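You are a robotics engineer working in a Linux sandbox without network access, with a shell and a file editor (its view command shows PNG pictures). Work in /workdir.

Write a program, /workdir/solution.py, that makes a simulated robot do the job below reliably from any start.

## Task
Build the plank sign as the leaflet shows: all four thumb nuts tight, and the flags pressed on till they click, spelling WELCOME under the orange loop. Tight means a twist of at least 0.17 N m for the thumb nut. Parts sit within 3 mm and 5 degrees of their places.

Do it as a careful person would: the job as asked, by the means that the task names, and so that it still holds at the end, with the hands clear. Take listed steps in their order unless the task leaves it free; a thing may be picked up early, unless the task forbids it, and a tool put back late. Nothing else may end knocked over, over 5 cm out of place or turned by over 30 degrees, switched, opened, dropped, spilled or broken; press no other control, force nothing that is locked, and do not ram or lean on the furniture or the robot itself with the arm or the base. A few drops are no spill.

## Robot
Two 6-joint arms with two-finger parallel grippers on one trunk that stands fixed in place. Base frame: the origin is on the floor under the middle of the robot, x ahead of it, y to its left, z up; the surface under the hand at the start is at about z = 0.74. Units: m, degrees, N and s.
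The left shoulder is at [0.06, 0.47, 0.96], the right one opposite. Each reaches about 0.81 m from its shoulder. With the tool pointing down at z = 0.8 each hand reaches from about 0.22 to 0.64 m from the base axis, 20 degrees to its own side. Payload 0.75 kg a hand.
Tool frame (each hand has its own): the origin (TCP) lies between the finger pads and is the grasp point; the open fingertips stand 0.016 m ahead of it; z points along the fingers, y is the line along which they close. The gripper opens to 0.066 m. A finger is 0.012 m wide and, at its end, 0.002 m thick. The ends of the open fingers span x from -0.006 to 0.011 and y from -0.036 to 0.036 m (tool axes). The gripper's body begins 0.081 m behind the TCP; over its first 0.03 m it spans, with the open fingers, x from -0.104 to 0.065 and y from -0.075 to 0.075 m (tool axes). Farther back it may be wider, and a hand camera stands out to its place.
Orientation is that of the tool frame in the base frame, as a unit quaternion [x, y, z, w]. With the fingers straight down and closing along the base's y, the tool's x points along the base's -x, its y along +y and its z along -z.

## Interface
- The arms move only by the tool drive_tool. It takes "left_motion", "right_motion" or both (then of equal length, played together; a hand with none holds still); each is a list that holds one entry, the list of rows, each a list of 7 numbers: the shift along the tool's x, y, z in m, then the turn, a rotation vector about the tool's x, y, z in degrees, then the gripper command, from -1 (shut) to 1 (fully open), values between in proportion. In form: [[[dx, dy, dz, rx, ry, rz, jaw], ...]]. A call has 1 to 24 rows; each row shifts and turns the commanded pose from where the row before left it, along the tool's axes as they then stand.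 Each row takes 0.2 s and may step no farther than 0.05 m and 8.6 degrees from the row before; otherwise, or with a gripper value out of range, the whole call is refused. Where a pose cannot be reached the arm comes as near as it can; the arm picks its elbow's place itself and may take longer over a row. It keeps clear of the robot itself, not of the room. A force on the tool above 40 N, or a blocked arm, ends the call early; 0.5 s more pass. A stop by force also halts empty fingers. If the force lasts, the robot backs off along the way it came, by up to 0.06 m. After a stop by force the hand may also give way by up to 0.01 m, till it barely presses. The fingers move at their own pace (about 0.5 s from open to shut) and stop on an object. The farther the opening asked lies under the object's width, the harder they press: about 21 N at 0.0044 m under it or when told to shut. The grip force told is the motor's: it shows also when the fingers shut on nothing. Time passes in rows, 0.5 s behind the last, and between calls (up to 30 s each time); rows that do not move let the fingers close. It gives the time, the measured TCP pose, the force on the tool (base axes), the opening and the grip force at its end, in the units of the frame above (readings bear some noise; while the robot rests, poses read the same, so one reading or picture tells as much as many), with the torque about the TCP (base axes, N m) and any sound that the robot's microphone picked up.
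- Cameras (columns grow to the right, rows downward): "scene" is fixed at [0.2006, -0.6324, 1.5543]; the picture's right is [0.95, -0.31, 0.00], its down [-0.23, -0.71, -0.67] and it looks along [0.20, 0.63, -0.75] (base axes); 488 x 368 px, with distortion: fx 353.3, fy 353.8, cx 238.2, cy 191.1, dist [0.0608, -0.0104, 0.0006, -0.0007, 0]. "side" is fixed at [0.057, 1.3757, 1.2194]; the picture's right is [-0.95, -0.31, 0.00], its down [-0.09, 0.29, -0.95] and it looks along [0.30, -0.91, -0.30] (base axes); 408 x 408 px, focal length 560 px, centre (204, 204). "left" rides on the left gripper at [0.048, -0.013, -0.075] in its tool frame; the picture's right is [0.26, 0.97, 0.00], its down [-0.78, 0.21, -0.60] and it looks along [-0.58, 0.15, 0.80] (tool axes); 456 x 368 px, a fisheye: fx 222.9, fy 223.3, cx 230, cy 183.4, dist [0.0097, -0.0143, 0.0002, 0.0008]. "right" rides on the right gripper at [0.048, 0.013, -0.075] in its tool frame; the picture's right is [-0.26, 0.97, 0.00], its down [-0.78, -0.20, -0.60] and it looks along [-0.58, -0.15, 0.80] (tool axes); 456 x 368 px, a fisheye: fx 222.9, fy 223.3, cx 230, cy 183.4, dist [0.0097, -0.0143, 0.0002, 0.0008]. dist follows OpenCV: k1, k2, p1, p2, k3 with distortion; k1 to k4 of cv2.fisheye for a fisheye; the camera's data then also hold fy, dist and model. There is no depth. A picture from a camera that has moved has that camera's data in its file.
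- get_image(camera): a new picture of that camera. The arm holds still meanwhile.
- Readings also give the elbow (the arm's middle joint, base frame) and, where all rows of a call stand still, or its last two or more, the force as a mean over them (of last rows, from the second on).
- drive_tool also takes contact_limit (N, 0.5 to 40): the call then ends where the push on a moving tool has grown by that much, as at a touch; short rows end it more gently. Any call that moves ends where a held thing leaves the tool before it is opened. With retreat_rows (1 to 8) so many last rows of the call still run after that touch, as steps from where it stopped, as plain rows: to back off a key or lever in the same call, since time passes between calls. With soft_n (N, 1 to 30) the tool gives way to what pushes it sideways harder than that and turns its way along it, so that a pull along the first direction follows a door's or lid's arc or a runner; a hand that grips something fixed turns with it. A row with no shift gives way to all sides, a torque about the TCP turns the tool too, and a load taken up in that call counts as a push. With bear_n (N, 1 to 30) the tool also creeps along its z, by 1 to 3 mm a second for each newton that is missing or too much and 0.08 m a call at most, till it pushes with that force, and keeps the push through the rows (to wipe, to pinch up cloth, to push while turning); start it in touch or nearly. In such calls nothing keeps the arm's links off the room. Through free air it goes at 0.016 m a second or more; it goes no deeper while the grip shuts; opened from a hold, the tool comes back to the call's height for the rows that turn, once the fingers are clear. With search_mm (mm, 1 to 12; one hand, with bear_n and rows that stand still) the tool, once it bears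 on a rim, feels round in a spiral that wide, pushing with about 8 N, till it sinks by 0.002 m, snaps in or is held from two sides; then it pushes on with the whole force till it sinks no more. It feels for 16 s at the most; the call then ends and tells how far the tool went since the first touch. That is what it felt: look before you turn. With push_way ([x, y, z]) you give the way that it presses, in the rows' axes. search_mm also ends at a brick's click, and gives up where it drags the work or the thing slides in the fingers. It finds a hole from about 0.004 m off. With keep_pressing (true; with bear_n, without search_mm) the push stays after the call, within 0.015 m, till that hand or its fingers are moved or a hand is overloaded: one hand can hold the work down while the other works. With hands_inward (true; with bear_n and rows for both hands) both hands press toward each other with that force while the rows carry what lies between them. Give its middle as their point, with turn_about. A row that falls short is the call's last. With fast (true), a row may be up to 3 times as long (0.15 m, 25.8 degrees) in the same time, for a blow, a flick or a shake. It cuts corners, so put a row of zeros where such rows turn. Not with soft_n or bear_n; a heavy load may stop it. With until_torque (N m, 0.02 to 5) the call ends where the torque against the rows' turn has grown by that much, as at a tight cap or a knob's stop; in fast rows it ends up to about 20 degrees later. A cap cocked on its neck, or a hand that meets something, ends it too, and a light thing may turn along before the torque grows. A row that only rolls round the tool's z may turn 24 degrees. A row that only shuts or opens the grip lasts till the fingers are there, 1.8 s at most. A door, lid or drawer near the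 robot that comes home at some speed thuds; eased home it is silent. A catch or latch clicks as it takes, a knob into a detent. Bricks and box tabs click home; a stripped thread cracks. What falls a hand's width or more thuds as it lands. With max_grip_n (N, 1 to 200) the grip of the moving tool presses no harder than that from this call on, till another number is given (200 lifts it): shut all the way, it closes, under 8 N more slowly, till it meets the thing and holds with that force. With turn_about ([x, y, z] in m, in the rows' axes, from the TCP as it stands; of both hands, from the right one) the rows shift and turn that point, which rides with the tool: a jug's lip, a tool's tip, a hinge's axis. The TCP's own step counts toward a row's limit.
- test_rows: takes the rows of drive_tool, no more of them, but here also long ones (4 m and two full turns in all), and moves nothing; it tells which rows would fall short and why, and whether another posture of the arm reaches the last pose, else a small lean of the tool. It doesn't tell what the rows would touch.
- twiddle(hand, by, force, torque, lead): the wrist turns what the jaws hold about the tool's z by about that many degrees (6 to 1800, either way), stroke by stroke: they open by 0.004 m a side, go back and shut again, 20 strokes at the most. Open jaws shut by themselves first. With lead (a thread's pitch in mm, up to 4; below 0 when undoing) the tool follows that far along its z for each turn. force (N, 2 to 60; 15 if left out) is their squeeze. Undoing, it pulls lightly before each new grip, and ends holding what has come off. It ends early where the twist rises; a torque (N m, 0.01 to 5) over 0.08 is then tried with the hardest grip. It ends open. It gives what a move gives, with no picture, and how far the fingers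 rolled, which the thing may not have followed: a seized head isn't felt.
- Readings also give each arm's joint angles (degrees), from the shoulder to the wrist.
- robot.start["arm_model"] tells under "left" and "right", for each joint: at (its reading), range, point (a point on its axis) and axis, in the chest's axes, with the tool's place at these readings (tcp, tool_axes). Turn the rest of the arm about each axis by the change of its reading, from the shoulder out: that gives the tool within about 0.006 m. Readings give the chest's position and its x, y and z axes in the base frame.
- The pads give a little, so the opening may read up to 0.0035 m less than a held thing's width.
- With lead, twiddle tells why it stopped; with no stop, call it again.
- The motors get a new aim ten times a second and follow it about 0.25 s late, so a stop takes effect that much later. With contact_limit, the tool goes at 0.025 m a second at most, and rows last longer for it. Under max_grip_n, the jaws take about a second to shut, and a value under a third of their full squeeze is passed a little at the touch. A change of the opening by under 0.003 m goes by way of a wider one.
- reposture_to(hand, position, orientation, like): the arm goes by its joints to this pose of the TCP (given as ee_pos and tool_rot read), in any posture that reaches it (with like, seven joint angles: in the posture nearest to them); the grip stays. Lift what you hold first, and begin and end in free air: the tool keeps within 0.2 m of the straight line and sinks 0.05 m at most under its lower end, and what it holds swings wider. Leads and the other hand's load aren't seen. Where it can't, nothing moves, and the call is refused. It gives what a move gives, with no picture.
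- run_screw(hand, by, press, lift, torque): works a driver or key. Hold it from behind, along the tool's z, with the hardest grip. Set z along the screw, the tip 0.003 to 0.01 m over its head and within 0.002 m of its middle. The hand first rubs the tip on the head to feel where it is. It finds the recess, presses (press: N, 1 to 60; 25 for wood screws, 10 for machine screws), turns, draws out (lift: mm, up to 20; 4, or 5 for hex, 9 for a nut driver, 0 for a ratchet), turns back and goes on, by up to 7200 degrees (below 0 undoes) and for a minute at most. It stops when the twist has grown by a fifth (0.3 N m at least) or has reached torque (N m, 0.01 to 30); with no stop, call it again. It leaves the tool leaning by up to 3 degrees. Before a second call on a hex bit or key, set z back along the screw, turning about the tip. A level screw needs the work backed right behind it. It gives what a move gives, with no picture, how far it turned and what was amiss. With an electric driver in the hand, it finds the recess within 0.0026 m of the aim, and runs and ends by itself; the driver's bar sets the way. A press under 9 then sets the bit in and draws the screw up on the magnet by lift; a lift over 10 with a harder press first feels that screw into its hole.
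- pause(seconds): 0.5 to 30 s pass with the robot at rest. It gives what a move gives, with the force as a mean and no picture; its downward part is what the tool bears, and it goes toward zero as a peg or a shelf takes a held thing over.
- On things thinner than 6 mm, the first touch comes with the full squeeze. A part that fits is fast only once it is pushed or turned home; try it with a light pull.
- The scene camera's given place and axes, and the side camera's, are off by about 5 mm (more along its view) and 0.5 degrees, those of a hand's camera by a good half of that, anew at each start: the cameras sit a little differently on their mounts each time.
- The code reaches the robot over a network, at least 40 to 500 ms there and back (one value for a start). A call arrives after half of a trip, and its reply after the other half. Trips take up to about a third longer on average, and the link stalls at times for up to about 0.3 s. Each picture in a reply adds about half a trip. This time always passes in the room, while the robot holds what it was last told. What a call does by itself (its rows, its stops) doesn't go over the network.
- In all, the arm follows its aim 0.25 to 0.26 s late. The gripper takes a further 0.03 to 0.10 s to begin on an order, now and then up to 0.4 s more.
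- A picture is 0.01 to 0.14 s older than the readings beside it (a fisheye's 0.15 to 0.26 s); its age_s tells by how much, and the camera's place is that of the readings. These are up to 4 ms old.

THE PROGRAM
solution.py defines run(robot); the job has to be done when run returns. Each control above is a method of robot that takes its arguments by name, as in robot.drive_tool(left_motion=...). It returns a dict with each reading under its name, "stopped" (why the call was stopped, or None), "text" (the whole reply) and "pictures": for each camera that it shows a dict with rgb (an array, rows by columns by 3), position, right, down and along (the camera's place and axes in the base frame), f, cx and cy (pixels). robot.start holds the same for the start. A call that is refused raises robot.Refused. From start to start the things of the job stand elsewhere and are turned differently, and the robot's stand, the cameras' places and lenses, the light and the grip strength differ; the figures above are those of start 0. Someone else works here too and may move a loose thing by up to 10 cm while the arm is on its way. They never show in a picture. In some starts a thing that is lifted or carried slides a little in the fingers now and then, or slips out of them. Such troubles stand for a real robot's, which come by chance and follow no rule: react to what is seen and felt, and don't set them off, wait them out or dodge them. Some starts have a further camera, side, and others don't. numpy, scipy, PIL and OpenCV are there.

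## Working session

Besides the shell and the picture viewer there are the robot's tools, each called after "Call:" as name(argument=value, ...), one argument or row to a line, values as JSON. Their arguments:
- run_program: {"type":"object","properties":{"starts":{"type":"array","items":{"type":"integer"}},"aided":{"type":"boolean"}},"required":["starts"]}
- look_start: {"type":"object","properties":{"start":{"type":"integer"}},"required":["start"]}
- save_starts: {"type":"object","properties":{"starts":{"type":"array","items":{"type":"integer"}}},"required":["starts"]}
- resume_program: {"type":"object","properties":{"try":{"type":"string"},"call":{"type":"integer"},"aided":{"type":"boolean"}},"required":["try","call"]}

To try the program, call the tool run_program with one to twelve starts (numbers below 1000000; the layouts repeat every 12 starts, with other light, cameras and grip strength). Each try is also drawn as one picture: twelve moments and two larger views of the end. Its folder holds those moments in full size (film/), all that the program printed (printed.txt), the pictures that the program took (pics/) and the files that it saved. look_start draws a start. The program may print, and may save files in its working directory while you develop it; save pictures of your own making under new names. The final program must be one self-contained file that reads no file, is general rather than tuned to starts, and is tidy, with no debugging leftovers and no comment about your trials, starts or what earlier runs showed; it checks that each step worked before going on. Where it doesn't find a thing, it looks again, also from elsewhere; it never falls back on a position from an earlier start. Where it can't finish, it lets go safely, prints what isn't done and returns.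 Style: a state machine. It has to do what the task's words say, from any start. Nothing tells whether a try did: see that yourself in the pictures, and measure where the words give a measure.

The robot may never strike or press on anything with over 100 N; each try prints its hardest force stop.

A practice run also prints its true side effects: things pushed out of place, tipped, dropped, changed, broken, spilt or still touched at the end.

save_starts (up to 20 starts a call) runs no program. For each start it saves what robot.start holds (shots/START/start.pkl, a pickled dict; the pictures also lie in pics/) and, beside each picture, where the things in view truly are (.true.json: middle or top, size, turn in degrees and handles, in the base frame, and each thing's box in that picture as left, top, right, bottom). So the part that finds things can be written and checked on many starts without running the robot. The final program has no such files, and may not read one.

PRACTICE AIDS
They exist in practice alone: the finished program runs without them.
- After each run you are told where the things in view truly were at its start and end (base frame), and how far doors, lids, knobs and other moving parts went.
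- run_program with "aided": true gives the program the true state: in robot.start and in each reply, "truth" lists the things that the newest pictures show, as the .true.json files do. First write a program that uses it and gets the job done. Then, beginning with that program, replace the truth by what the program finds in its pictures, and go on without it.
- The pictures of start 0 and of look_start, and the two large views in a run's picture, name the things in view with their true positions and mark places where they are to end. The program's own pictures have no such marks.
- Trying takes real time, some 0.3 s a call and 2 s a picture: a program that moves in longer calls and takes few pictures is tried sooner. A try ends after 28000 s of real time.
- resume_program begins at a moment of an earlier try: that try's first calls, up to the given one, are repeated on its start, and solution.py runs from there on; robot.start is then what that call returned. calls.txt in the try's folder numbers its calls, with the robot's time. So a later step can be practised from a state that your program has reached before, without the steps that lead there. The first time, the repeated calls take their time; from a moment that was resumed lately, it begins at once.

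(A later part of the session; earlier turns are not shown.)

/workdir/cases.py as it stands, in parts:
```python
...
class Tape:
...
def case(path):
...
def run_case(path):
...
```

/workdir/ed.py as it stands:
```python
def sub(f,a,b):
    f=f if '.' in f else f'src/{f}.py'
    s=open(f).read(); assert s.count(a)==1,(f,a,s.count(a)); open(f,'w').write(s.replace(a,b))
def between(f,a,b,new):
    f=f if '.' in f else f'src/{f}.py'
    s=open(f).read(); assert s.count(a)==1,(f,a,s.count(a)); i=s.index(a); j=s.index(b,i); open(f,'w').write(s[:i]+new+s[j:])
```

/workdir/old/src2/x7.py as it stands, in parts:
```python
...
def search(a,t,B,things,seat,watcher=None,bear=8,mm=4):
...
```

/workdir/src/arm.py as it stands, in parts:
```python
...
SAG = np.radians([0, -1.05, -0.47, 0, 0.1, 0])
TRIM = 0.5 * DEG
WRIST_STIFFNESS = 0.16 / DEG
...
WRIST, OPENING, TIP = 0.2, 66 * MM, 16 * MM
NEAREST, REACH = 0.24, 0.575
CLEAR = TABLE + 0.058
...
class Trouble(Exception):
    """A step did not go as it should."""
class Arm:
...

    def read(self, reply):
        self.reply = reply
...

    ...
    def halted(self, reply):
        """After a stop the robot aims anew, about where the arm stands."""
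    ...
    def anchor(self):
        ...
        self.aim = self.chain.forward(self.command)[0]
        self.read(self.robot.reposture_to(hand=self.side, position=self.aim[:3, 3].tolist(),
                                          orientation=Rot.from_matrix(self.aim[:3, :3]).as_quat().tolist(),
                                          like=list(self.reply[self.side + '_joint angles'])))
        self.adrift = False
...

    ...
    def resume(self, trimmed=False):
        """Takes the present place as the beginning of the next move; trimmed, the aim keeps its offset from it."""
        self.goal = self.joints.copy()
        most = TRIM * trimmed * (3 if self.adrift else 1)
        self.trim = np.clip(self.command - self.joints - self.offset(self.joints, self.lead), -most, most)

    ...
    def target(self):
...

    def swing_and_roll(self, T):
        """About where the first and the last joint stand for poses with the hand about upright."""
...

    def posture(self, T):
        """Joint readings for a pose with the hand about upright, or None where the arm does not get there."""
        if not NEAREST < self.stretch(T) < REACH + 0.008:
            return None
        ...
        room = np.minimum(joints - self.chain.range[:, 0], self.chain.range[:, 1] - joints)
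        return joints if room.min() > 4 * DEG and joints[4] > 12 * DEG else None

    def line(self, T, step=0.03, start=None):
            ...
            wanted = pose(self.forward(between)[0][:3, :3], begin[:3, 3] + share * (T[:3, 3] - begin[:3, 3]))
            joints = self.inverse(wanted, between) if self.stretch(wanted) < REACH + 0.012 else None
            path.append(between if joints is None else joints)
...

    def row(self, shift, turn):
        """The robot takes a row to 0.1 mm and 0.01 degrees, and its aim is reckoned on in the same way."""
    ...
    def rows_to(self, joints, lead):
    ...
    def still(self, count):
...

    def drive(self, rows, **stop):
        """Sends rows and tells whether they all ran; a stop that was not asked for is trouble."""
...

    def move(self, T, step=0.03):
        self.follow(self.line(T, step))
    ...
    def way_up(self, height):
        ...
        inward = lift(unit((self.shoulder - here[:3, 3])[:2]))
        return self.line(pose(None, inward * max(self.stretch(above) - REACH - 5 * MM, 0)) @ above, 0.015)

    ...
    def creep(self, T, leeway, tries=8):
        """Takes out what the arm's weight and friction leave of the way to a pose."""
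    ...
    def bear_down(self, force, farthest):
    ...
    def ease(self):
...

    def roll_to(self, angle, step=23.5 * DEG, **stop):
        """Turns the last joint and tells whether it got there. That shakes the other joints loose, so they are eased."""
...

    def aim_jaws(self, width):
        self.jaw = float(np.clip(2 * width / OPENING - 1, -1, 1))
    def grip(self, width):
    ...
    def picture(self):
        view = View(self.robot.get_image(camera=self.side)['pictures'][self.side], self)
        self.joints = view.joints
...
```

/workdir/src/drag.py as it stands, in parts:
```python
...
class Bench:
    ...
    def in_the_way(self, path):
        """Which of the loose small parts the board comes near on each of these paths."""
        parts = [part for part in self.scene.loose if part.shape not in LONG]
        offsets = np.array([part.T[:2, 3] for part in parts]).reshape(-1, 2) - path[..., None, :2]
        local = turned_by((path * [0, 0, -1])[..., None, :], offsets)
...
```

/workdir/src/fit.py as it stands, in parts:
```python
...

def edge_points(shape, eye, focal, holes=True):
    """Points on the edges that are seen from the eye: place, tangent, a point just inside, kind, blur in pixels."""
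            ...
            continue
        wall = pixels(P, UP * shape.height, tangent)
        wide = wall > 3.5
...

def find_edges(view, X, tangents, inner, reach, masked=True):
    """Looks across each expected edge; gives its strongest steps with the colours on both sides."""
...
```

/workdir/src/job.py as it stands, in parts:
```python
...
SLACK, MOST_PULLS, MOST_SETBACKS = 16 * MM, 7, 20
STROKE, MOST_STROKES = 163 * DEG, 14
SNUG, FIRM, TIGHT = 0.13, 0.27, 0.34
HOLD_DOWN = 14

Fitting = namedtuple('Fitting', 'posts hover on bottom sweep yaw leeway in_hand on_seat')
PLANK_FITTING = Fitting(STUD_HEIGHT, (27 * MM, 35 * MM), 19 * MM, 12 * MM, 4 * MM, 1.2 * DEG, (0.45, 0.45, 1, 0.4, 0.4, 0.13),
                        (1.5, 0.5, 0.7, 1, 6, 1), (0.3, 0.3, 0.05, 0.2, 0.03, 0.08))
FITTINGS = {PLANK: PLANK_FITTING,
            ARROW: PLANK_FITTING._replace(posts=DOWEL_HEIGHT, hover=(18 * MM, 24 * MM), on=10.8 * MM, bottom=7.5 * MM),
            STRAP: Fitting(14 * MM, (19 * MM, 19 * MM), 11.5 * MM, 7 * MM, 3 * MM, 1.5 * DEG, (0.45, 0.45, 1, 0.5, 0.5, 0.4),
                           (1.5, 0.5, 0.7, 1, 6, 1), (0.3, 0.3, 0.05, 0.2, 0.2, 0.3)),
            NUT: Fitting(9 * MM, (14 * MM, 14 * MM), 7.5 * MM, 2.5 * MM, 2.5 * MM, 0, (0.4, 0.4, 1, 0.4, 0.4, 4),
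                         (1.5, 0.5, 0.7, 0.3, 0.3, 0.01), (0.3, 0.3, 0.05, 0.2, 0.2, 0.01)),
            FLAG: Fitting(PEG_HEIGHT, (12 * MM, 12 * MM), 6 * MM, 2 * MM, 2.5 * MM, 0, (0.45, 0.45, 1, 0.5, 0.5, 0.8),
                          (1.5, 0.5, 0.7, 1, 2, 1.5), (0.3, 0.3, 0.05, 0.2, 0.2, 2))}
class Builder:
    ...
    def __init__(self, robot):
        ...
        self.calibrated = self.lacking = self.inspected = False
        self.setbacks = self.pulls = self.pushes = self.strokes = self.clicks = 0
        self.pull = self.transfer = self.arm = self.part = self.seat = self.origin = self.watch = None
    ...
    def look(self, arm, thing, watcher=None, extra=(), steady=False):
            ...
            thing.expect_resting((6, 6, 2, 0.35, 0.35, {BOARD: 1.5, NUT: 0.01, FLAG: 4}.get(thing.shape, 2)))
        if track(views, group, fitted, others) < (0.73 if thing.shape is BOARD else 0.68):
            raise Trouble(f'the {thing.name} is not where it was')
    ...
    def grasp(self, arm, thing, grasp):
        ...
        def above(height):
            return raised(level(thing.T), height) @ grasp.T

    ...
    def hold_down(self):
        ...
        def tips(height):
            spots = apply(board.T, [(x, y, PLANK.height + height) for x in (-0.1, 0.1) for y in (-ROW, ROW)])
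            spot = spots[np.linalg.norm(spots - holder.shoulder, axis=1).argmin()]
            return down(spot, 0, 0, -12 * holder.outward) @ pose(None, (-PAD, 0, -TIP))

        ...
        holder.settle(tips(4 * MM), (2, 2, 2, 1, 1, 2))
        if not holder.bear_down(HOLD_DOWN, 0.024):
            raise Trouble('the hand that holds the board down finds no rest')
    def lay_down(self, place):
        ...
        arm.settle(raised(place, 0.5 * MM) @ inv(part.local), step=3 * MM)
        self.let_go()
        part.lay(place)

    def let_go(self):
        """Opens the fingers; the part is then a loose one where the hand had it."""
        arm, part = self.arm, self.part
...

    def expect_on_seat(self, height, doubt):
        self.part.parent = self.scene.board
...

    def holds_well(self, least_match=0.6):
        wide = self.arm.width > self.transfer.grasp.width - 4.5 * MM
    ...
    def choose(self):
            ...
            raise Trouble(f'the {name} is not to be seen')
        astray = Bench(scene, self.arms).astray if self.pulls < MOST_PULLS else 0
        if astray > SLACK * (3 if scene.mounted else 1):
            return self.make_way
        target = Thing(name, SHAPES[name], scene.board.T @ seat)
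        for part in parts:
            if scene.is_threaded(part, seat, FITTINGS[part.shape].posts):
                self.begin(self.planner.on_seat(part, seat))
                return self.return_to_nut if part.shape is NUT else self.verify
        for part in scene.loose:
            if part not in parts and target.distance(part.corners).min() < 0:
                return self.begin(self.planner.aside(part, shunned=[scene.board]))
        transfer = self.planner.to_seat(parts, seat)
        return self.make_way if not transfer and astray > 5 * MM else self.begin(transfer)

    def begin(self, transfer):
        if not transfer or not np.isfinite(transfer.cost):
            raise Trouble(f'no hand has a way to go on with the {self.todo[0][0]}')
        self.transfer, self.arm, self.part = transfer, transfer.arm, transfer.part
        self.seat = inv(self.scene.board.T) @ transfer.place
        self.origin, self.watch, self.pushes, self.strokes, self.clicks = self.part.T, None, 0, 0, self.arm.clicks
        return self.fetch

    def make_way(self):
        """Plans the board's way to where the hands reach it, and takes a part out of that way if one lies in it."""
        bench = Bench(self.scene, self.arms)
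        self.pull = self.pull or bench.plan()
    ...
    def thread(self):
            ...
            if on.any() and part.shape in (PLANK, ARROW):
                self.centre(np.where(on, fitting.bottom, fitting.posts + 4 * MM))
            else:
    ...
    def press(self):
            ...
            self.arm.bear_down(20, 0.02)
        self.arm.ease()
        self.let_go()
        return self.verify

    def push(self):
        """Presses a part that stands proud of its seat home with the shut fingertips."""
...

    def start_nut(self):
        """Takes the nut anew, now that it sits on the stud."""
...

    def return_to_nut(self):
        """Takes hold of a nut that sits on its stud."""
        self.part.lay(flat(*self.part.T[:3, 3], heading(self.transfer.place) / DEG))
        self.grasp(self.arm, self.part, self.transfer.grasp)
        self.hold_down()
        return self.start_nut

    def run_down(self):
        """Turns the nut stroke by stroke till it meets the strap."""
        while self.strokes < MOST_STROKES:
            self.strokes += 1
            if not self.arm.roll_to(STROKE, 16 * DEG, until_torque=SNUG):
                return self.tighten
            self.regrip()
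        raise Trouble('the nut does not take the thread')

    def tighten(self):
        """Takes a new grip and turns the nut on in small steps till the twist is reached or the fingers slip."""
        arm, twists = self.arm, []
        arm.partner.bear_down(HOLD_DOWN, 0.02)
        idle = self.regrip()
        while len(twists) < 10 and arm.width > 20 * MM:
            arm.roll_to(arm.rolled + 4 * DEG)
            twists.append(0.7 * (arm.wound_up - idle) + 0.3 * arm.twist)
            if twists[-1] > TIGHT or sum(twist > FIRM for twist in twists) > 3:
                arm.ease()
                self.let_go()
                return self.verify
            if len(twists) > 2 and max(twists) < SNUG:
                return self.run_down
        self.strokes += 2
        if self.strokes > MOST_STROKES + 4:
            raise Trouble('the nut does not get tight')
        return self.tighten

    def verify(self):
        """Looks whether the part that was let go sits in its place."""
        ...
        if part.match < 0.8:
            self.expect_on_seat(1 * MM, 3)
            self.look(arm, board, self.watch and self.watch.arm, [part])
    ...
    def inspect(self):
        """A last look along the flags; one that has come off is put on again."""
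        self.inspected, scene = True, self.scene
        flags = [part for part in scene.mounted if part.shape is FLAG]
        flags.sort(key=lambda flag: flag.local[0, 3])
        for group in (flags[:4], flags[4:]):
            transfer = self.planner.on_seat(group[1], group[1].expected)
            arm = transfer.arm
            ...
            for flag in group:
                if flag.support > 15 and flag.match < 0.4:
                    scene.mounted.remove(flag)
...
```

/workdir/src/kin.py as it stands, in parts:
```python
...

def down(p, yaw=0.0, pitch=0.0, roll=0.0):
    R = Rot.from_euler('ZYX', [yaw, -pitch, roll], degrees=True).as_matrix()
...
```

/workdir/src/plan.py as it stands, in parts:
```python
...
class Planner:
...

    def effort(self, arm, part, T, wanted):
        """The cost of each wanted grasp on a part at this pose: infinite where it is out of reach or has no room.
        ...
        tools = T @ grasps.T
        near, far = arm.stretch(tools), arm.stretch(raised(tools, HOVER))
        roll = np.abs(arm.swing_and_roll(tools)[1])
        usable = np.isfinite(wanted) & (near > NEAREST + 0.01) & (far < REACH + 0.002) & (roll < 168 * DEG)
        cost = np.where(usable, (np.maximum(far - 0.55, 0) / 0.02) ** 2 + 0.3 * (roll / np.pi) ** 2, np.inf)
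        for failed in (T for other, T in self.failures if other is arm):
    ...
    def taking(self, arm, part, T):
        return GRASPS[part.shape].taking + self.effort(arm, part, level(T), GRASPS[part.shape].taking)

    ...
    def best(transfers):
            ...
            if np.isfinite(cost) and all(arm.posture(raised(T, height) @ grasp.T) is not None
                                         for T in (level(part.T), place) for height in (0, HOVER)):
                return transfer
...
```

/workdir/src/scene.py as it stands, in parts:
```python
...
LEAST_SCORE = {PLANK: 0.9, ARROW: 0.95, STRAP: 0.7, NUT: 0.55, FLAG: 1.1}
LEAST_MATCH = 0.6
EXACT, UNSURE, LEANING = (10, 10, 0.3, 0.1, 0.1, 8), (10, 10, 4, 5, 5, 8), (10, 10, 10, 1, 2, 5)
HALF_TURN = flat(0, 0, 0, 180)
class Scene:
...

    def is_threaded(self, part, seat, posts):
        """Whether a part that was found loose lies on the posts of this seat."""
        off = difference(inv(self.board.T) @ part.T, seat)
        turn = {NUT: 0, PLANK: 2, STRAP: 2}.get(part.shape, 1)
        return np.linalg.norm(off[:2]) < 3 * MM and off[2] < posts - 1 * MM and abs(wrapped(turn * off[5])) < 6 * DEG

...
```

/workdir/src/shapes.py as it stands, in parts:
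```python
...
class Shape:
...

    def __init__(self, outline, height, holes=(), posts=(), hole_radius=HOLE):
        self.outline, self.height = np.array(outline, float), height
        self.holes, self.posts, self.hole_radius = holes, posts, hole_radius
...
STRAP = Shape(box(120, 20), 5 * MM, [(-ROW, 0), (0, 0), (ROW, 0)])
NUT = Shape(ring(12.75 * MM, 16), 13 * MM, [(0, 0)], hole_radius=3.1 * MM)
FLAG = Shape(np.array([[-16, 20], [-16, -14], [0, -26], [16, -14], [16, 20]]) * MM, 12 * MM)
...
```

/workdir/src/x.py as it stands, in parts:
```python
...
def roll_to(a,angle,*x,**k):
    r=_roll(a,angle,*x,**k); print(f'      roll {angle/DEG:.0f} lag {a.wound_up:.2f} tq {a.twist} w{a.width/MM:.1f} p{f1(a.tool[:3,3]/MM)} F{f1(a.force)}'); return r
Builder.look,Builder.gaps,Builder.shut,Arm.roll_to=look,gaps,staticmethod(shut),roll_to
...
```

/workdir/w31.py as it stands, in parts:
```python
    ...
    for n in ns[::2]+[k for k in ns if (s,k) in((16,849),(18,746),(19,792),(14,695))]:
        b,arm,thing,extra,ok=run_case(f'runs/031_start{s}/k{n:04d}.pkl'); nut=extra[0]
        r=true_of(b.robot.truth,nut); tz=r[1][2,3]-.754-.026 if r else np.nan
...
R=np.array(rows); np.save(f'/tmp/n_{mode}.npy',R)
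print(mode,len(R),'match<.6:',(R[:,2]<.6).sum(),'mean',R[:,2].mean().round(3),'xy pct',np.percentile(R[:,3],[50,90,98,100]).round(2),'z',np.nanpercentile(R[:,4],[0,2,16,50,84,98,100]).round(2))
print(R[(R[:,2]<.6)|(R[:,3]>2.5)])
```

```bash
cd /workdir; python3 - <<'E'
from ed import *
sub('w31.py',"b,arm,thing,extra,ok=run_case(f'runs/031_start{s}/k{n:04d}.pkl'); nut=extra[0]","""b,arm,thing,watcher,extra,steady=case(f'runs/031_start{s}/k{n:04d}.pkl'); nut=extra[0]
        if len(sys.argv)>2: nut.spread[:2]=float(sys.argv[2])*MM; nut.spread[2]=float(sys.argv[3])*MM
        try: _look(b,arm,thing,watcher,extra,steady)
        except Trouble: pass""")
sub('w31.py',"print(mode,","print(sys.argv[1:],")
E
export OMP_NUM_THREADS=1; (python3 w31.py w7; python3 w31.py w8 0.5 2; python3 w31.py w6) > /tmp/1.txt 2>&1 & (python3 w31.py w9; python3 w31.py w8 0.3 1;python3 w31.py w7 0.5 1) > /tmp/2.txt 2>&1; wait; cat /tmp/1.txt /tmp/2.txt | grep -v "14\.  "
```

```text
['w7'] 185 match<.6: 5 mean 0.956 xy pct [0.9 1.4 1.9 2.3] z [-6.2 -2.1 -0.8  0.   0.7  1.7  2. ]
 [ 18.  746.    0.5   1.6   1.7]
 [ 18.  746.    0.5   1.6   1.7]]
['w8', '0.5', '2'] 185 match<.6: 6 mean 0.95 xy pct [0.6 0.8 1.1 1.2] z [-5.1 -1.9 -0.6  0.3  0.9  1.6  7.1]
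 [ 18.  746.    0.4   0.5  -2.2]
 [ 18.  746.    0.4   0.5  -2.2]
 [ 19.  792.    0.6   0.8   7.1]]
['w6'] 185 match<.6: 6 mean 0.952 xy pct [0.9 1.5 2.  2.5] z [-6.8 -2.4 -1.1 -0.1  0.6  1.4  3.1]
 [ 18.  746.    0.5   1.9   1.1]
 [ 18.  746.    0.5   1.9   1.1]
 [ 19.  792.    0.4   2.    3.1]]
['w9'] 185 match<.6: 6 mean 0.949 xy pct [0.9 1.6 2.1 3.7] z [-6.5 -2.3 -1.1 -0.1  0.7  1.4  2.1]
 [ 18.  746.    0.3   2.    0.7]
 [ 18.  746.    0.3   2.    0.7]
 [ 19.  792.    0.3   3.7   1.6]]
['w8', '0.3', '1'] 185 match<.6: 1 mean 0.961 xy pct [0.4 0.6 0.7 0.8] z [-5.9 -0.9 -0.2  0.5  1.   1.6  2.4]
['w7', '0.5', '1'] 185 match<.6: 3 mean 0.96 xy pct [0.6 0.9 1.1 1.4] z [-6.3 -1.2 -0.3  0.4  0.9  1.6  2.2]
 [ 18.  746.    0.4   0.5   0.6]
 [ 18.  746.    0.4   0.5   0.6]]
```

```bash
cd /workdir; python3 - <<'E'
import re,glob,numpy as np
for d in sorted(glob.glob('runs/031*')):
    v=[]
    for l in open(d+'/out.txt'):
        if l.startswith('done'): break
        m=re.match(r'  (\d+) look board m([\d.]+)/(\d+)(.*)',l)
        if m: v.append(m[2][1:]+('p' if '||' in m[4] else ''))
    print(d[-2:],' '.join(v))
E
```

```text
12 .94 .95 .96 .95 .92 .99 .93p .90p .92p .88p .87p .87p .97p .90p
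13 .96 .96 .92 .93 .85 .94 .82p .80p .85p .84p .82p
14 .96 .93 .94 .95 .96 .98 .93 .86 .91 .94 .93 .97 .95 .93 .94 .94 .90 .93 .93p .94p .97p .94p .95p .95p .92p .94p
15 .98 .96 .93 .92 .93 .93 .95p .94p .94p .90p .87p .87p
16 .95 .82 .94 .93 .92 .86 .94p .89p .82p .84p .94p .92p .85p .83p .86p .90p .83p
17 .93 .87 .95 .91 .91 .97 .96 .97 .96
18 .91 .95 .93 .96 .93 .95 .95p .91p .92p .93p .92p .89p .94p .96p .95p .95p .97p .93p .95p .92p
19 .87 .95 .92 .95 .91 .91 .91 .93 .91 .96p .96p .93p .90p .92p
20 .91 .95 .94 .95 .98 .97 .98 .85 .81 .84 .86p .78p .75p .72p .75p
21 .92 .96 .91 .98 .91 .98 .95p .91p .88p .90p .89p .95p .85p .92p .88p
22 .94 .93 .87 .97 .91 .93 .98 .92 .95 .84p .84p .79p .80p .84p .85p .83p
23 .95 .86 .89 .93 .97 .96 .95 .96 .94 .88 .92 .85 .98p .96p .92p .90p .86p .88p .80p .79p
```

```bash
cd /workdir; python3 - <<'E'
import re,glob,numpy as np
for d in sorted(glob.glob('runs/031*')):
    seqs=[];state='';cur=None
    for l in open(d+'/out.txt'):
        m=re.match(r'\d+ t=\d+ (\w+)',l)
        if m:
            if state=='TIGHTEN' and cur and len(cur)>1: seqs.append(' '.join(f'{int(round(100*(0.7*(a-cur[0][0])+.3*b)))}' for a,b,w in cur[1:])+f' w{cur[-1][2]:.0f}'+m[1][0])
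            state=m[1]; cur=[]
        m=re.match(r' +roll \S+ lag (\S+) tq (\S+) w(\S+)',l)
        if m: cur.append(tuple(map(float,m.groups())))
    print(d[-2:],' | '.join(seqs))
E
```

```text
12 44 w23V | 29 48 w22V | 32 26 25 20 13 18 30 40 w22V | 38 w23V
13 13 11 9 30 43 w23V | 18 17 16 9 0 26 42 w22V | 31 22 29 26 25 15 12 25 26 40 w23V | 0 1 10 w22R | 21 15 7 7 10 19 24 26 31 26 w23T | 22 19 15 11 4 13 26 42 w23V
14 3 -3 -4 w23R | 15 9 4 0 2 23 42 w23V
15 45 w24V | 21 10 4 -1 18 46 w22V | 0 8 7 w23R | 29 35 w22V | 33 35 w22V
16 58 w23V | 9 3 28 46 w22V | 31 31 50 w22V | 28 57 w23V
17 
18 23 14 -2 10 22 36 w22V | 43 w22V | 18 20 7 5 12 21 40 w22V | 9 2 5 w24R | 30 41 w22V
19 -1 4 2 w22R | 29 43 w22V | 3 8 14 24 33 37 w23V | 10 14 24 36 w22V | 24 20 14 10 1 15 28 43 w22V
20 35 w23V | 26 35 w23V | 16 10 18 15 20 16 23 39 w21V | 20 28 37 w23V
21 17 9 2 2 23 56 w22V | 21 6 6 24 40 w22V | 2 40 w23V | 2 13 3 w23R | 26 12 15 13 22 32 37 w22V
22 53 w23V | 7 -2 13 36 w22V | 36 w22V | 39 w22V
23 10 4 20 36 w22V | 26 29 37 w22V
```

```bash
cd /workdir; python3 - <<'E'
import re,glob,numpy as np
for d in sorted(glob.glob('runs/031*')):
    out=[];state='';n=None
    for l in open(d+'/out.txt'):
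        m=re.match(r'\d+ t=\d+ (\w+)',l)
        if m:
            if m[1]=='START_NUT' and state=='THREAD': n=0; z=None
            state=m[1]
        if n is None: continue
        m=re.search(r'\|\| nut.*trueoff\[\S+ \S+ (\S+)',l)
        if m and z is None: z=m[1]
        m=re.match(r' +>\d+.*stopped in row (\d+).*(torque|left the)',l)
        if m: out.append(f'{n+(int(m[1])-1)/21:.1f}{m[2][0]}({z})'); n=None
        elif l.startswith('      roll 163'): n+=1
    print(d[-2:],' '.join(out))
E
```

```text
12 7.6l(5.5) 7.1l(5.5) 7.5l(5.5) 7.1t(5.5)
13 7.6l(5.5) 7.3t(5.5) 7.2t(5.5) 7.1t(5.5)
14 7.4l(5.5) 7.6l(5.5)
15 7.0t(5.5) 6.8t(5.5) 0.3t(5.5) 7.3l(5.5)
16 7.0t(5.5) 7.4l(5.5) 7.6l(5.5) 7.4l(5.5)
17 
18 7.4l(5.5) 7.5l(5.5) 7.2t(5.5) 2.7t(5.5)
19 1.6t(5.5) 6.8t(5.5) 3.8t(5.5) 7.4l(5.5)
20 7.6l(5.5) 7.5l(5.5) 7.6l(5.5) 7.0t(5.5)
21 7.5l(5.5) 6.9t(5.5) 7.6l(5.5) 7.4l(5.5)
22 7.9t(5.5) 7.4l(5.5) 7.3l(5.5) 7.1l(5.5)
23 7.0t(5.5) 7.0t(5.5)
```

```bash
cd /workdir; cat w27.py; python3 - <<'E'
from ed import *
sub('shapes',"""posts=(), hole_radius=HOLE):
        self.outline, self.height = np.array(outline, float), height""","""posts=(), hole_radius=HOLE, wall=None):
        self.outline, self.height, self.wall = np.array(outline, float), height, wall or height""")
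sub('shapes',"hole_radius=3.1 * MM)","hole_radius=3.1 * MM, wall=8 * MM)")
s=open('src/fit.py').read(); i=s.index('def edge_points'); j=s.index('def find_edges')
s=s[:i]+s[i:j].replace('shape.height','shape.wall')+s[j:]; open('src/fit.py','w').write(s)
E
cat > w32.py <<'E'
exec(open('cases.py').read())
for p in sys.argv[1:]:
    b,_=restore(p,Spy(Tape([])))
    print(p[5:],' '.join(f'{t.name[:2]}:{np.degrees(np.arccos(min(t.T[2,2],1))):.0f}' for t in b.scene.loose if t.T[2,2]<np.cos(1.5*DEG)))
E
python3 w32.py runs/031_start23/c0518_choose.pkl runs/031_start23/c0631_choose.pkl runs/031_start22/c0579_choose.pkl runs/031_start*/c0044_choose.pkl
```

```text
exec(open('cases.py').read())
run,n=sys.argv[1],int(sys.argv[2])
L=pickle.load(open(f'runs/{run}/l{n:04d}_survey.pkl','rb'))
class Tape2(Tape):
    def __getattr__(s,n):
        def f(**k):
            if n=='get_image':
                while s.log[0]['kind']!='get_image': s.last=s.log.pop(0)['reply']
                return s.log.pop(0)['reply']
            while s.log[0]['kind']!='get_image': s.last=s.log.pop(0)['reply']
            return s.last
        return f
b,st=restore(f'runs/{run}/c{n:04d}_survey.pkl',Spy(Tape2(L))); b.arms[0].partner,b.arms[1].partner=b.arms[::-1]
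t0=time.time(); st(); print(time.time()-t0)
truth={}
for l in L:
    for t in l['reply'].get('truth') or []: truth[t['name'],tuple(t['centre'])]=t
for t in b.scene.things:
    r=true_of(truth.values(),t); print(t.name[:3],f'm{t.match:.2f}',f1((t.T-r[1])[:3,3]/MM) if r else '?',end='; ')
031_start23/c0518_choose.pkl nu:20
031_start23/c0631_choose.pkl 
031_start22/c0579_choose.pkl nu:2
031_start12/c0044_choose.pkl 
031_start13/c0044_choose.pkl 
031_start14/c0044_choose.pkl 
031_start15/c0044_choose.pkl 
031_start16/c0044_choose.pkl bl:8
031_start17/c0044_choose.pkl 
031_start19/c0044_choose.pkl 
031_start20/c0044_choose.pkl gr:2
031_start21/c0044_choose.pkl 
031_start22/c0044_choose.pkl 
031_start23/c0044_choose.pkl 
```

```bash
cd /workdir; cp -r src old/src_031; cat > e1.py <<'E'
from ed import *
# sounds and stops
sub('arm',"""    def read(self, reply):""",'''    def ask(self, control, **arguments):
        """Calls one of the robot's controls, and counts the catches that are heard to take or to come undone."""
        reply = getattr(self.robot, control)(**arguments)
        heard = reply.get('heard') or ''
        self.clicks += heard.count('snap') + heard.count('click') - heard.count('pop')
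        return reply

    def read(self, reply):''')
sub('arm',"""        self.read(self.robot.reposture_to(hand=self.side, position=self.aim[:3, 3].tolist(),
                                          orientation=Rot.from_matrix(self.aim[:3, :3]).as_quat().tolist(),
                                          like=list(self.reply[self.side + '_joint angles'])))""",
"""        self.read(self.ask('reposture_to', hand=self.side, position=self.aim[:3, 3].tolist(),
                           orientation=Rot.from_matrix(self.aim[:3, :3]).as_quat().tolist(),
                           like=list(self.reply[self.side + '_joint angles'])))""")
sub('arm',"View(self.robot.get_image(camera=self.side)[","View(self.ask('get_image', camera=self.side)[")
between('arm',"    def drive(self, rows, **stop):","    def move(",'''    def drive(self, rows):
        reply = self.ask('drive_tool', **{self.side + '_motion': [rows]})
        self.read(reply)
        if reply['stopped'] or 'out of reach' in reply['text']:
            self.halted(reply)
            self.partner.halted(reply)
            raise Trouble(reply['stopped'] or f'the {self.side} hand fell short')

''')
sub('arm',"most = TRIM * trimmed * (3 if self.adrift else 1)","most = TRIM * trimmed")
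between('arm',"    def roll_to(","    def aim_jaws",'''    def roll_to(self, angle):
        """Turns the last joint. That shakes the other joints loose, so they are eased."""
        turn = angle - self.rolled
        count = int(abs(turn) / (23.5 * DEG)) + 1
        self.resume()
        rows = self.rows_to(np.r_[self.joints[:5], self.command[5]], np.zeros(6))
        self.goal[5] = self.command[5] = angle * self.clockwise
        self.drive(rows + [self.row(np.zeros(3), UP * turn / count) for _ in range(count)] + self.still(1))

''')
# reach
sub('arm',"NEAREST, REACH = 0.24, 0.575","NEAREST, REACH, FARTHEST, SPAN = 0.24, 0.575, 0.594, 0.606")
sub('arm',"""    def swing_and_roll(self, T):""",'''    def stoop(self, T):
        """About how far the upper arm leans from the vertical, apart from a constant."""
        stretch = self.stretch(T)
        height = T[..., 2, 3] - WRIST * T[..., 2, 2] - self.shoulder[2]
        return np.arccos(height / stretch) - np.arccos(np.minimum(stretch / SPAN, 1))

    def reaches(self, T, farthest):
        """A quick test, for many poses at once, whether the shoulder and the elbow get there."""
        shoulder = self.chain.at[1] + self.stoop(T) - self.stoop(self.chain.home)
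        return (self.stretch(T) > NEAREST + 0.01) & (self.stretch(T) < farthest) & (shoulder < self.chain.range[1, 1] - 3 * DEG)

    def swing_and_roll(self, T):''')
sub('arm',"if not NEAREST < self.stretch(T) < REACH + 0.008:","if not NEAREST < self.stretch(T) < FARTHEST:")
sub('arm',"return joints if room.min() > 4 * DEG and joints[4] > 12 * DEG else None","return joints if (room > JOINT_ROOM).all() and joints[4] > 12 * DEG else None")
sub('arm',"TRIM = 0.5 * DEG","JOINT_ROOM = np.radians([4, 0.5, 4, 4, 4, 4])\nTRIM = 0.5 * DEG")
sub('arm',"if self.stretch(wanted) < REACH + 0.012 else None","if self.stretch(wanted) < FARTHEST + 4 * MM else None")
sub('arm',"max(self.stretch(above) - REACH - 5 * MM, 0)","max(self.stretch(above) - FARTHEST + 4 * MM, 0)")
sub('kin',"def down(p,",'''def stance(T):
    """A pose made level, unless it clearly leans."""
    return T if T[2, 2] < np.cos(6 * DEG) else level(T)


def down(p,''')
# planner
sub('plan',"def effort(self, arm, part, T, wanted):","def effort(self, arm, part, T, wanted, farthest=REACH + 2 * MM):")
sub('plan',"""        near, far = arm.stretch(tools), arm.stretch(raised(tools, HOVER))
        roll = np.abs(arm.swing_and_roll(tools)[1])
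        usable = np.isfinite(wanted) & (near > NEAREST + 0.01) & (far < REACH + 0.002) & (roll < 168 * DEG)
""","""        above, roll = raised(tools, HOVER), np.abs(arm.swing_and_roll(tools)[1])
        usable = np.isfinite(wanted) & arm.reaches(tools, farthest) & arm.reaches(above, farthest) & (roll < 168 * DEG)
        far = arm.stretch(above)
""")
sub('plan',"""        return GRASPS[part.shape].taking + self.effort(arm, part, level(T), GRASPS[part.shape].taking)""",
"""        costs = GRASPS[part.shape].taking
        return costs + self.effort(arm, part, stance(T), costs, FARTHEST - 5 * MM)""")
sub('plan',"for T in (level(part.T), place)","for T in (stance(part.T), place)")
sub('scene',"""        turn = {NUT: 0, PLANK: 2, STRAP: 2}.get(part.shape, 1)
        return np.linalg.norm(off[:2]) < 3 * MM and""","""        turn, leeway = {NUT: 0, PLANK: 2, STRAP: 2}.get(part.shape, 1), 8 * MM if part.shape is NUT else 4 * MM
        return np.linalg.norm(off[:2]) < leeway and""")
# job
sub('job',"(0.73 if thing.shape is BOARD else 0.68)","0.65")
sub('job',"return raised(level(thing.T), height) @ grasp.T","return stance(thing.T) @ flat(0, 0, height) @ grasp.T")
sub('job',"""STROKE, MOST_STROKES = 163 * DEG, 14
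SNUG, FIRM, TIGHT = 0.13, 0.27, 0.34
HOLD_DOWN = 14""","""STROKE, FREE_STROKES, MOST_STROKES = 163 * DEG, 5, 16
SNUG, FIRM, TIGHT = 0.22, 0.28, 0.36
HOLD_DOWN = 18""")
sub('job',"for x in (-0.1, 0.1) for y","for x in (-0.085, 0.085) for y")
sub('job',"0, 0, -12 * holder.outward)","0, 0, -15 * holder.outward)")
sub('job',"holder.bear_down(HOLD_DOWN, 0.024)","holder.bear_down(HOLD_DOWN, 0.03)")
sub('job',"self.setbacks = self.pulls = self.pushes = self.strokes = self.clicks = 0","self.setbacks = self.pulls = self.pushes = self.strokes = self.clicks = self.idle = 0")
between('job',"    def expect_on_seat(","    def holds_well(",'''    def expect_on_seat(self, height, spread):
        self.part.parent = self.scene.board
        self.part.expect(raised(self.seat, height), (*spread, 0.5, 0.3, 10 * FITTINGS[self.part.shape].on_seat[5]))

    def regrip(self):
        """Opens round the nut, sets the hand on the stud's axis, turns it back and shuts it; gives the nut's height."""
        arm, nut, board = self.arm, self.part, self.scene.board

        def on_axis(depth):
            tips = (board.T @ raised(self.seat, 0.7 * height - depth))[:3, 3]
            return fingertips_at(tips, heading(arm.tool) / DEG, 0, 1.5 * MM)

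        arm.resume(True)
        arm.grip(0.037)
        self.expect_on_seat(np.clip((nut.local - self.seat)[2, 3] - 0.7 * MM, 0, 6 * MM), (0.3, 0.3, 1))
        self.look(arm, board, extra=[nut])
        if nut.match < 0.4 or np.linalg.norm((nut.local - self.seat)[:2, 3]) > 2.5 * MM:
            raise Trouble('the nut is not on its stud')
        height = np.clip((nut.local - self.seat)[2, 3] - 1 * MM, 0, 5 * MM)
        arm.creep(on_axis(7 * MM), (2, 2, 2.5, 1, 1, 5))
        arm.roll_to(-STROKE)
        self.idle = arm.wound_up
        arm.creep(on_axis(8.2 * MM), (0.9, 0.9, 1.3, 0.7, 0.7, 5))
        self.shut(arm, nut, 2 * NUT.radius)
        return height

    def turn(self, angle):
        """Turns the nut on, and gives the twist that it takes by the wrist's lag and by its reading."""
        arm = self.arm
        arm.roll_to(min(arm.rolled + angle, STROKE))
        return 0.7 * (arm.wound_up - self.idle) + 0.3 * arm.twist

''')
between('job',"        astray = Bench(scene, self.arms).astray if","    def begin(",'''        target = Thing(name, SHAPES[name], scene.board.T @ seat)
        nearest = min(parts, key=lambda part: target.distance(part.corners).min())
        finish = self.planner.on_seat(nearest, seat)
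        blocked = not np.isfinite(finish.cost)
        if scene.is_threaded(nearest, seat) and not blocked:
            self.begin(finish)
            return self.return_to_nut if nearest.shape is NUT else self.verify
        for part in scene.loose:
            leans = part.shape not in LONG and stance(part.T)[2, 2] < 0.999
            in_the_way = part is not nearest and target.distance(part.corners).min() < 0.025 * blocked
            if (leans or in_the_way) and not any(scene.is_threaded(part, place) for _, place in self.todo):
                transfer = self.planner.aside(part, shunned=[scene.board])
                if transfer:
                    return self.begin(transfer)
        slack = 5 * MM if blocked else SLACK * (4 if target.shape is FLAG else 2 if scene.mounted else 1)
        if self.pulls < MOST_PULLS and Bench(scene, self.arms).astray > slack:
            return self.make_way
        if target.distance(nearest.corners).min() < 0.025:
            parts = [nearest]
        return self.begin(self.planner.to_seat(parts, seat))

''')
sub('scene',"def is_threaded(self, part, seat, posts):","def is_threaded(self, part, seat):")
sub('scene',"off[2] < posts - 1 * MM and","off[2] < POSTS[part.shape] - 1 * MM and")
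sub('scene',"LEAST_MATCH = 0.6","LEAST_MATCH = 0.6\nPOSTS = {PLANK: STUD_HEIGHT, ARROW: DOWEL_HEIGHT, STRAP: 14 * MM, NUT: 9 * MM, FLAG: PEG_HEIGHT}")
s=open('src/job.py').read()
for a,b in [("'posts hover on","'hover on"),("Fitting(STUD_HEIGHT, (27","Fitting((27"),("posts=DOWEL_HEIGHT, ",""),("Fitting(14 * MM, (19","Fitting((19"),("Fitting(9 * MM, (14","Fitting((14"),("Fitting(PEG_HEIGHT, (12","Fitting((12"),("FITTINGS[part.shape].posts","POSTS[part.shape]"),("fitting.posts","POSTS[part.shape]")]:
    assert a in s,a; s=s.replace(a,b)
open('src/job.py','w').write(s)
sub('drag',"""        parts = [part for part in self.scene.loose if part.shape not in LONG]""","""        parts = [part for part in self.scene.loose if part.shape not in LONG
                 and not any(self.scene.is_threaded(part, seat) for name, seat in LEAFLET if name == part.name)]""")
sub('job',"""        self.arm.ease()
        self.let_go()
        return self.verify

    def push""","""        self.let_go()
        self.arm.ease()
        return self.verify

    def push""")
between('job',"    def start_nut(self):","    def verify(self):",'''    def return_to_nut(self):
        """Takes hold of a nut that sits on its stud, where it may be anywhere on its way down."""
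        self.part.lay(flat(*self.part.T[:3, 3], heading(self.transfer.place) / DEG))
        self.grasp(self.arm, self.part, self.transfer.grasp)
        self.hold_down()
        self.strokes = FREE_STROKES
        return self.start_nut

    def start_nut(self):
        """From now on the nut belongs to the board."""
        self.part.local, self.part.parent = inv(self.scene.board.T) @ self.part.T, self.scene.board
        self.arm.held = None
        return self.run_down

    def run_down(self):
        """Turns the nut stroke by stroke, and in smaller steps near the strap, till the twist rises."""
        while self.strokes < MOST_STROKES:
            self.strokes += 1
            steps = 4 if self.regrip() > 0.5 * MM and self.strokes <= FREE_STROKES else 26
            if any(self.turn(2 * STROKE / steps) > SNUG for _ in range(steps)):
                return self.tighten
        raise Trouble('the nut does not get tight')

    def tighten(self):
        """Takes a new grip and turns the nut on in small steps till the twist is reached or the fingers slip."""
        self.regrip()
        twists = []
        while len(twists) < 14 and self.arm.width > 20 * MM:
            twists.append(self.turn(4 * DEG))
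            if twists[-1] > TIGHT or sum(twist > FIRM for twist in twists) > 3:
                self.let_go()
                self.arm.ease()
                return self.verify
        return self.run_down

''')
sub('job',"self.expect_on_seat(1 * MM, 3)","self.expect_on_seat(1 * MM, (1.5, 1.5, 3))")
sub('job','''        """A last look along the flags; one that has come off is put on again."""''','''        """A last look along the flags; one that has come off is put on again, and all are pressed if one has popped."""''')
sub('job',"""        flags.sort(key=lambda flag: flag.local[0, 3])
""","""        flags.sort(key=lambda flag: flag.local[0, 3])
        popped = sum(arm.clicks for arm in self.arms) < len(flags)
""")
sub('job',"if flag.support > 15 and flag.match < 0.4:","if popped or flag.support > 15 and flag.match < 0.4:")
sub('x',"print(f'      roll {angle/DEG:.0f} lag","print(f'      roll {angle/DEG:.0f} lag")
E
python3 e1.py && ./build.sh x && python3 mock.py 0 2 6 2>&1 | cut -c1-400
```

```text
0 32s 26 W>l16:6 nu>r8:4 pulll0(room 19 ->385,174,-64) pulll12(room 18 ->323,142,-89) pu=l0:0 bl>l0:5 bl=l0:0 gr=l0:0 st=l0:1 st=l0:1 nu>r8:5 nu=l0:0 nu>r8:5 nu=l0:0 nu=r0:0 nu=r0:1 W=l16:4 E>r16:6 E=l0:0 L>r16:6 L=l0:0 C>r16:6 C=l0:1 O>r16:6 O=l0:0 M=r8:3 E>l43:10 E=l0:0
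2 42s 24 O>r0:4 nu>r0:4 pulll0(room 22 ->394,68,-12) pullr34(room 19 ->377,16,-34) E>r24:6 pulll12(room 20 ->440,-13,-51) pullr24(room 14 ->327,-18,-89) pu=l8:1 bl=l0:0 gr=l0:0 st=l0:1 st>l0:6 st=r0:1 nu>r0:5 nu=l0:0 nu>r0:5 nu=l0:0 nu=r0:0 nu>r24:6 nu=r0:0 W>r0:5 W=l0:0 E=r8:2 L=r0:0 C=r0:1 O=r0:0 M=r0:0 E=r0:0
6 46s 28 nu>r0:4 nu>r0:4 nu>r24:6 pulll0(room 19 ->415,116,-70) pullr12(room 20 ->361,93,-91) pu=l0:0 bl>l0:5 bl=l0:0 gr=l0:0 st=l0:1 st=l16:5 nu>r0:5 nu=l0:0 nu>r0:5 nu=l0:0 nu=r0:0 nu>r8:5 nu=r0:0 W>r0:5 W=l0:0 E>r0:5 E=l0:0 L>r0:5 L=l0:0 C>r0:5 C=l0:1 O>r37:9 O=l0:0 M=r8:1 E=r0:1
```

```bash
cd /workdir; cat > w30.py <<'E'
exec(open('cases.py').read())
for path in ('runs/031_start18/c1367_choose.pkl','runs/031_start22/c1119_choose.pkl','runs/031_start23/c0518_choose.pkl','runs/031_start17/c0142_choose.pkl','runs/031_start14/c0742_choose.pkl'):
    b,st=restore(path,Spy(Tape([])))
    try:
        st=st(); announce(b,st.__name__)
    except Trouble as t: print(t)
E
python3 w30.py; ls runs/031_start12/c*start_nut*;  ls runs/031_start12/c03*
```

```text
no hand has a way to go on with the O
no hand has a way to go on with the L
518 t=0 FETCH nut right tilt 0 open 16 cost 4.2 from [360.4 -160.3 781.3] to [357.2 -223.6 757.0] relay
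142 t=0 FETCH purple plank left tilt 0 open 16 cost 0.2 from [374.8 165.4 776.2] to [320.8 47.2 762.7] mount
742 t=0 RETURN_TO_NUT
runs/031_start12/c0389_start_nut.pkl
runs/031_start12/c0517_start_nut.pkl
runs/031_start12/c0629_start_nut.pkl
runs/031_start12/c0766_start_nut.pkl
runs/031_start12/c0308_release.pkl
runs/031_start12/c0309_verify.pkl
runs/031_start12/c0312_choose.pkl
runs/031_start12/c0312_fetch.pkl
runs/031_start12/c0318_present.pkl
runs/031_start12/c0321_thread.pkl
runs/031_start12/c0331_release.pkl
runs/031_start12/c0332_verify.pkl
runs/031_start12/c0335_choose.pkl
runs/031_start12/c0335_fetch.pkl
runs/031_start12/c0342_relay.pkl
runs/031_start12/c0346_choose.pkl
runs/031_start12/c0346_fetch.pkl
runs/031_start12/c0355_present.pkl
runs/031_start12/c0366_thread.pkl
runs/031_start12/c0389_start_nut.pkl
runs/031_start12/c0398_run_down.pkl
```

```bash
cd /workdir; cat > e1.py <<'E'
from ed import *
between('arm',"    def reaches(self, T, farthest):","    def swing_and_roll",'''    def strain(self, T, farthest):
        """What speaks against each of these poses: it grows toward the limits of the joints, and is infinite beyond."""
        stretch, roll = self.stretch(T), np.abs(self.swing_and_roll(T)[1])
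        spare = self.chain.range[1, 1] - self.chain.at[1] - self.stoop(T) + self.stoop(self.chain.home)
        cost = (np.maximum(stretch - 0.55, 0) / 0.02) ** 2 + np.maximum(3 - spare / (2 * DEG), 0) ** 2 + 0.3 * (roll / np.pi) ** 2
        return np.where((stretch > NEAREST + 0.01) & (stretch < farthest) & (spare > 0.8 * DEG) & (roll < 168 * DEG), cost, np.inf)

''')
between('plan',"        above, roll = raised(tools, HOVER)","        for failed in","""        cost = np.maximum(arm.strain(tools, farthest), arm.strain(raised(tools, HOVER), farthest))
        cost[~np.isfinite(wanted)] = np.inf
        usable = np.isfinite(cost)
""")
E
python3 e1.py; ./build.sh x; python3 w30.py; echo '{"setbacks":4,"wall":1500,"left":7,"resume":"/workdir/runs/031_start12/c0389_start_nut.pkl"}' > v/conf.json
```

```text
1367 t=0 FETCH O right tilt 48 open 16 cost 16.5 from [640.9 -83.4 752.0] to [377.3 38.8 772.1] relay
no hand has a way to go on with the L
518 t=0 FETCH nut right tilt 0 open 16 cost 4.2 from [360.4 -160.3 781.3] to [357.2 -223.6 757.0] relay
142 t=0 FETCH purple plank left tilt 0 open 16 cost 0.2 from [374.8 165.4 776.2] to [320.8 47.2 762.7] mount
742 t=0 RETURN_TO_NUT
```

Call:
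resume_program(
  try="031_start12",
  call=389,
  aided=true,
)

```text
start 12: the program ran to its end; ended at 2011 s after 718 calls; force stops 0; side effects: none; picture: runs/032_start12/film.png
truly, at the start (base frame, m): sign backing board middle [0.471, 0.174, 0.758], turned -89.0 degrees; purple plank middle [0.447, 0.467, 0.76], turned 0.0 degrees; black plank middle [0.455, 0.535, 0.764], turned 0.0 degrees; green plank middle [0.447, 0.399, 0.76], turned 0.0 degrees; end strap middle [0.372, 0.597, 0.758], turned -90.0 degrees; end strap middle [0.532, 0.597, 0.758], turned -90.0 degrees; thumb nut middle [0.384, -0.134, 0.75], turned -50.0 degrees; thumb nut middle [0.418, -0.025, 0.746], turned -91.0 degrees; thumb nut middle [0.402, -0.219, 0.75], turned -142.0 degrees; thumb nut middle [0.318, -0.167, 0.75], turned -176.0 degrees; orange letter flag middle [0.339, 0.089, 0.746], turned 107.0 degrees; cream letter flag middle [0.626, 0.09, 0.746], turned -93.0 degrees; purple letter flag middle [0.423, -0.368, 0.746], turned -102.0 degrees; green letter flag middle [0.537, -0.315, 0.746], turned 79.0 degrees; yellow letter flag middle [0.288, -0.353, 0.746], turned -90.0 degrees; pink letter flag middle [0.487, -0.101, 0.75], turned 134.0 degrees
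truly, at the end (base frame, m): sign backing board middle [0.335, 0.142, 0.758], turned -95.0 degrees; purple plank middle [0.356, 0.139, 0.758], turned 85.0 degrees; black plank middle [0.314, 0.134, 0.762], turned -95.0 degrees; green plank middle [0.274, 0.147, 0.758], turned 85.0 degrees; end strap middle [0.302, 0.0, 0.764], turned -94.0 degrees; end strap middle [0.327, 0.285, 0.764], turned -95.0 degrees; thumb nut middle [0.285, 0.289, 0.773], turned 45.0 degrees; thumb nut middle [0.368, 0.282, 0.773], turned -72.0 degrees; thumb nut middle [0.261, 0.004, 0.773], turned 45.0 degrees; thumb nut middle [0.345, -0.003, 0.773], turned 111.0 degrees; orange letter flag middle [0.346, -0.093, 0.75], turned 135.0 degrees; cream letter flag middle [0.626, 0.09, 0.746], turned -93.0 degrees; purple letter flag middle [0.423, -0.368, 0.746], turned -102.0 degrees; green letter flag middle [0.537, -0.315, 0.746], turned 79.0 degrees; yellow letter flag middle [0.288, -0.353, 0.746], turned -90.0 degrees; pink letter flag middle [0.487, -0.101, 0.75], turned 134.0 degrees
setbacks 0 todo 7
```

```bash
cd /workdir; cat > nuts.py <<'E'
import re,sys
for d in sys.argv[1:]:
    print('==',d); out='';state='';idle=0;first=True
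    for l in open(d+'/out.txt'):
        m=re.match(r'(\d+) t=\d+ (\w+)',l)
        if m:
            state=m[2]
            if state=='START_NUT': out+=f'\nNUT {m[1]}'
            if state=='TIGHTEN': out+=' TIGHTEN'
        if state not in('RUN_DOWN','TIGHTEN'): continue
        m=re.search(r'\|\| nut m(\S+)/.*err\[\S+ \S+ (\S+).*trueoff\[\S+ \S+ (\S+)',l)
        if m: out+=f'\n  m{m[1]} z{m[3]}{float(m[2]):+.1f}'; first=True
        m=re.match(r' +roll (\S+) lag (\S+) tq (\S+) w(\S+) p\[(\S+) (\S+) (\S+)\]',l)
        if m:
            if first: idle=float(m[2]); first=False; out+=f' ({float(m[5]):.0f},{float(m[6]):.0f},{float(m[7]):.0f}):'
            else: out+=f' {round(100*(0.7*(float(m[2])-idle)+.3*float(m[3])))}'; last=m
        elif not l.startswith(' ') and ':' in l: out+=' !!'+l.strip()[:60]
    print(out)
E
python3 nuts.py runs/032_start12
```

```text
== runs/032_start12

NUT 389
  m1.00 z5.5+0.6 (275,288,791): 11 15 17 4
  m1.00 z4.5+0.6 (276,289,794): -1 12 4 3
  m1.00 z4.5-0.0 (276,288,793): 8 11 12 9
  m0.88 z3.5+0.2 (277,290,792): -2 4 6 13
  m0.93 z2.5+0.5 (277,290,791): 6 10 11 10
  m1.00 z1.5+0.8 (277,290,791): 10 16 14 14 13 16 13 11 10 14 11 10 7 12 8 12 11 11 9 14 13 9 9 13 15 9
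  m0.93 z0.5+0.9 (279,291,790): 9 8 13 8 7 11 11 7 9 11 5 8 6 7 3 5 8 5 12 12 23 TIGHTEN
  m0.86 z-0.5+1.0 (278,288,789): 19 24 28 35 33 26 29
NUT 587
  m1.00 z5.5+1.5 (365,294,789): 7 13 14 14
  m0.89 z4.5+0.1 (364,295,793): 6 8 1 8
  m1.00 z4.5-1.3 (361,296,792): 11 7 10 7
  m1.00 z3.5-1.0 (361,296,792): 4 6 8 -1
  m1.00 z2.5-0.6 (360,297,792): 6 2 7 -1
  m1.00 z1.5-1.2 (360,297,790): 9 17 9 13 8 10 11 6 8 11 6 10 12 11 12 8 14 9 11 11 7 12 10 11 9 12
  m1.00 z0.5-1.1 (361,297,791): 8 9 8 8 12 9 10 9 6 6 8 10 2 11 10 10 9 7 10 14 29 TIGHTEN
  m0.93 z-0.5+0.1 (361,295,791): 32 35 38
NUT 747
  m1.00 z5.5+0.5 (290,7,792): 13 14 9 12
  m1.00 z4.5+1.4 (286,7,792): 12 10 11 12
  m0.95 z4.5+0.5 (286,7,791): 2 7 2 4
  m1.00 z3.5+0.6 (284,7,790): 1 8 10 5
  m1.00 z2.5+0.6 (282,6,791): -1 3 5 1
  m1.00 z1.5+0.6 (278,3,788): 3 8 1 3 7 5 4 4 3 5 4 9 7 7 5 11 5 13 11 13 12 8 10 9 11 6
  m1.00 z0.5+1.4 (276,4,789): 12 6 10 11 10 10 12 12 5 14 12 12 10 11 11 12 14 13 13 12 18 23 TIGHTEN
  m1.00 z-0.5+0.3 (278,5,790): 11 21 19 27 32 37
NUT 963
  m1.00 z5.5+0.7 (357,1,792): 5 11 6 7
  m0.95 z5.5-2.1 (352,-2,790): 12 10 13 7
  m1.00 z4.5-0.2 (349,-1,792): 4 3 10 6
  m1.00 z3.5+0.4 (350,-2,791): 9 14 13 18
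  m1.00 z2.5+0.7 (348,-4,790): 10 10 6 7
  m0.90 z1.5+0.6 (346,-3,789): 17 13 16 17 11 14 15 16 16 11 15 9 16 16 10 14 11 9 11 15 16 13 13 14 12 10
  m1.00 z0.5+0.8 (345,-5,788): 13 10 13 10 13 8 10 11 12 13 11 10 11 12 14 12 13 10 12 16 13 14 14 25 TIGHTEN
  m0.86 z-0.5+1.0 (346,-3,790): 31 29 28 25 35 41
```

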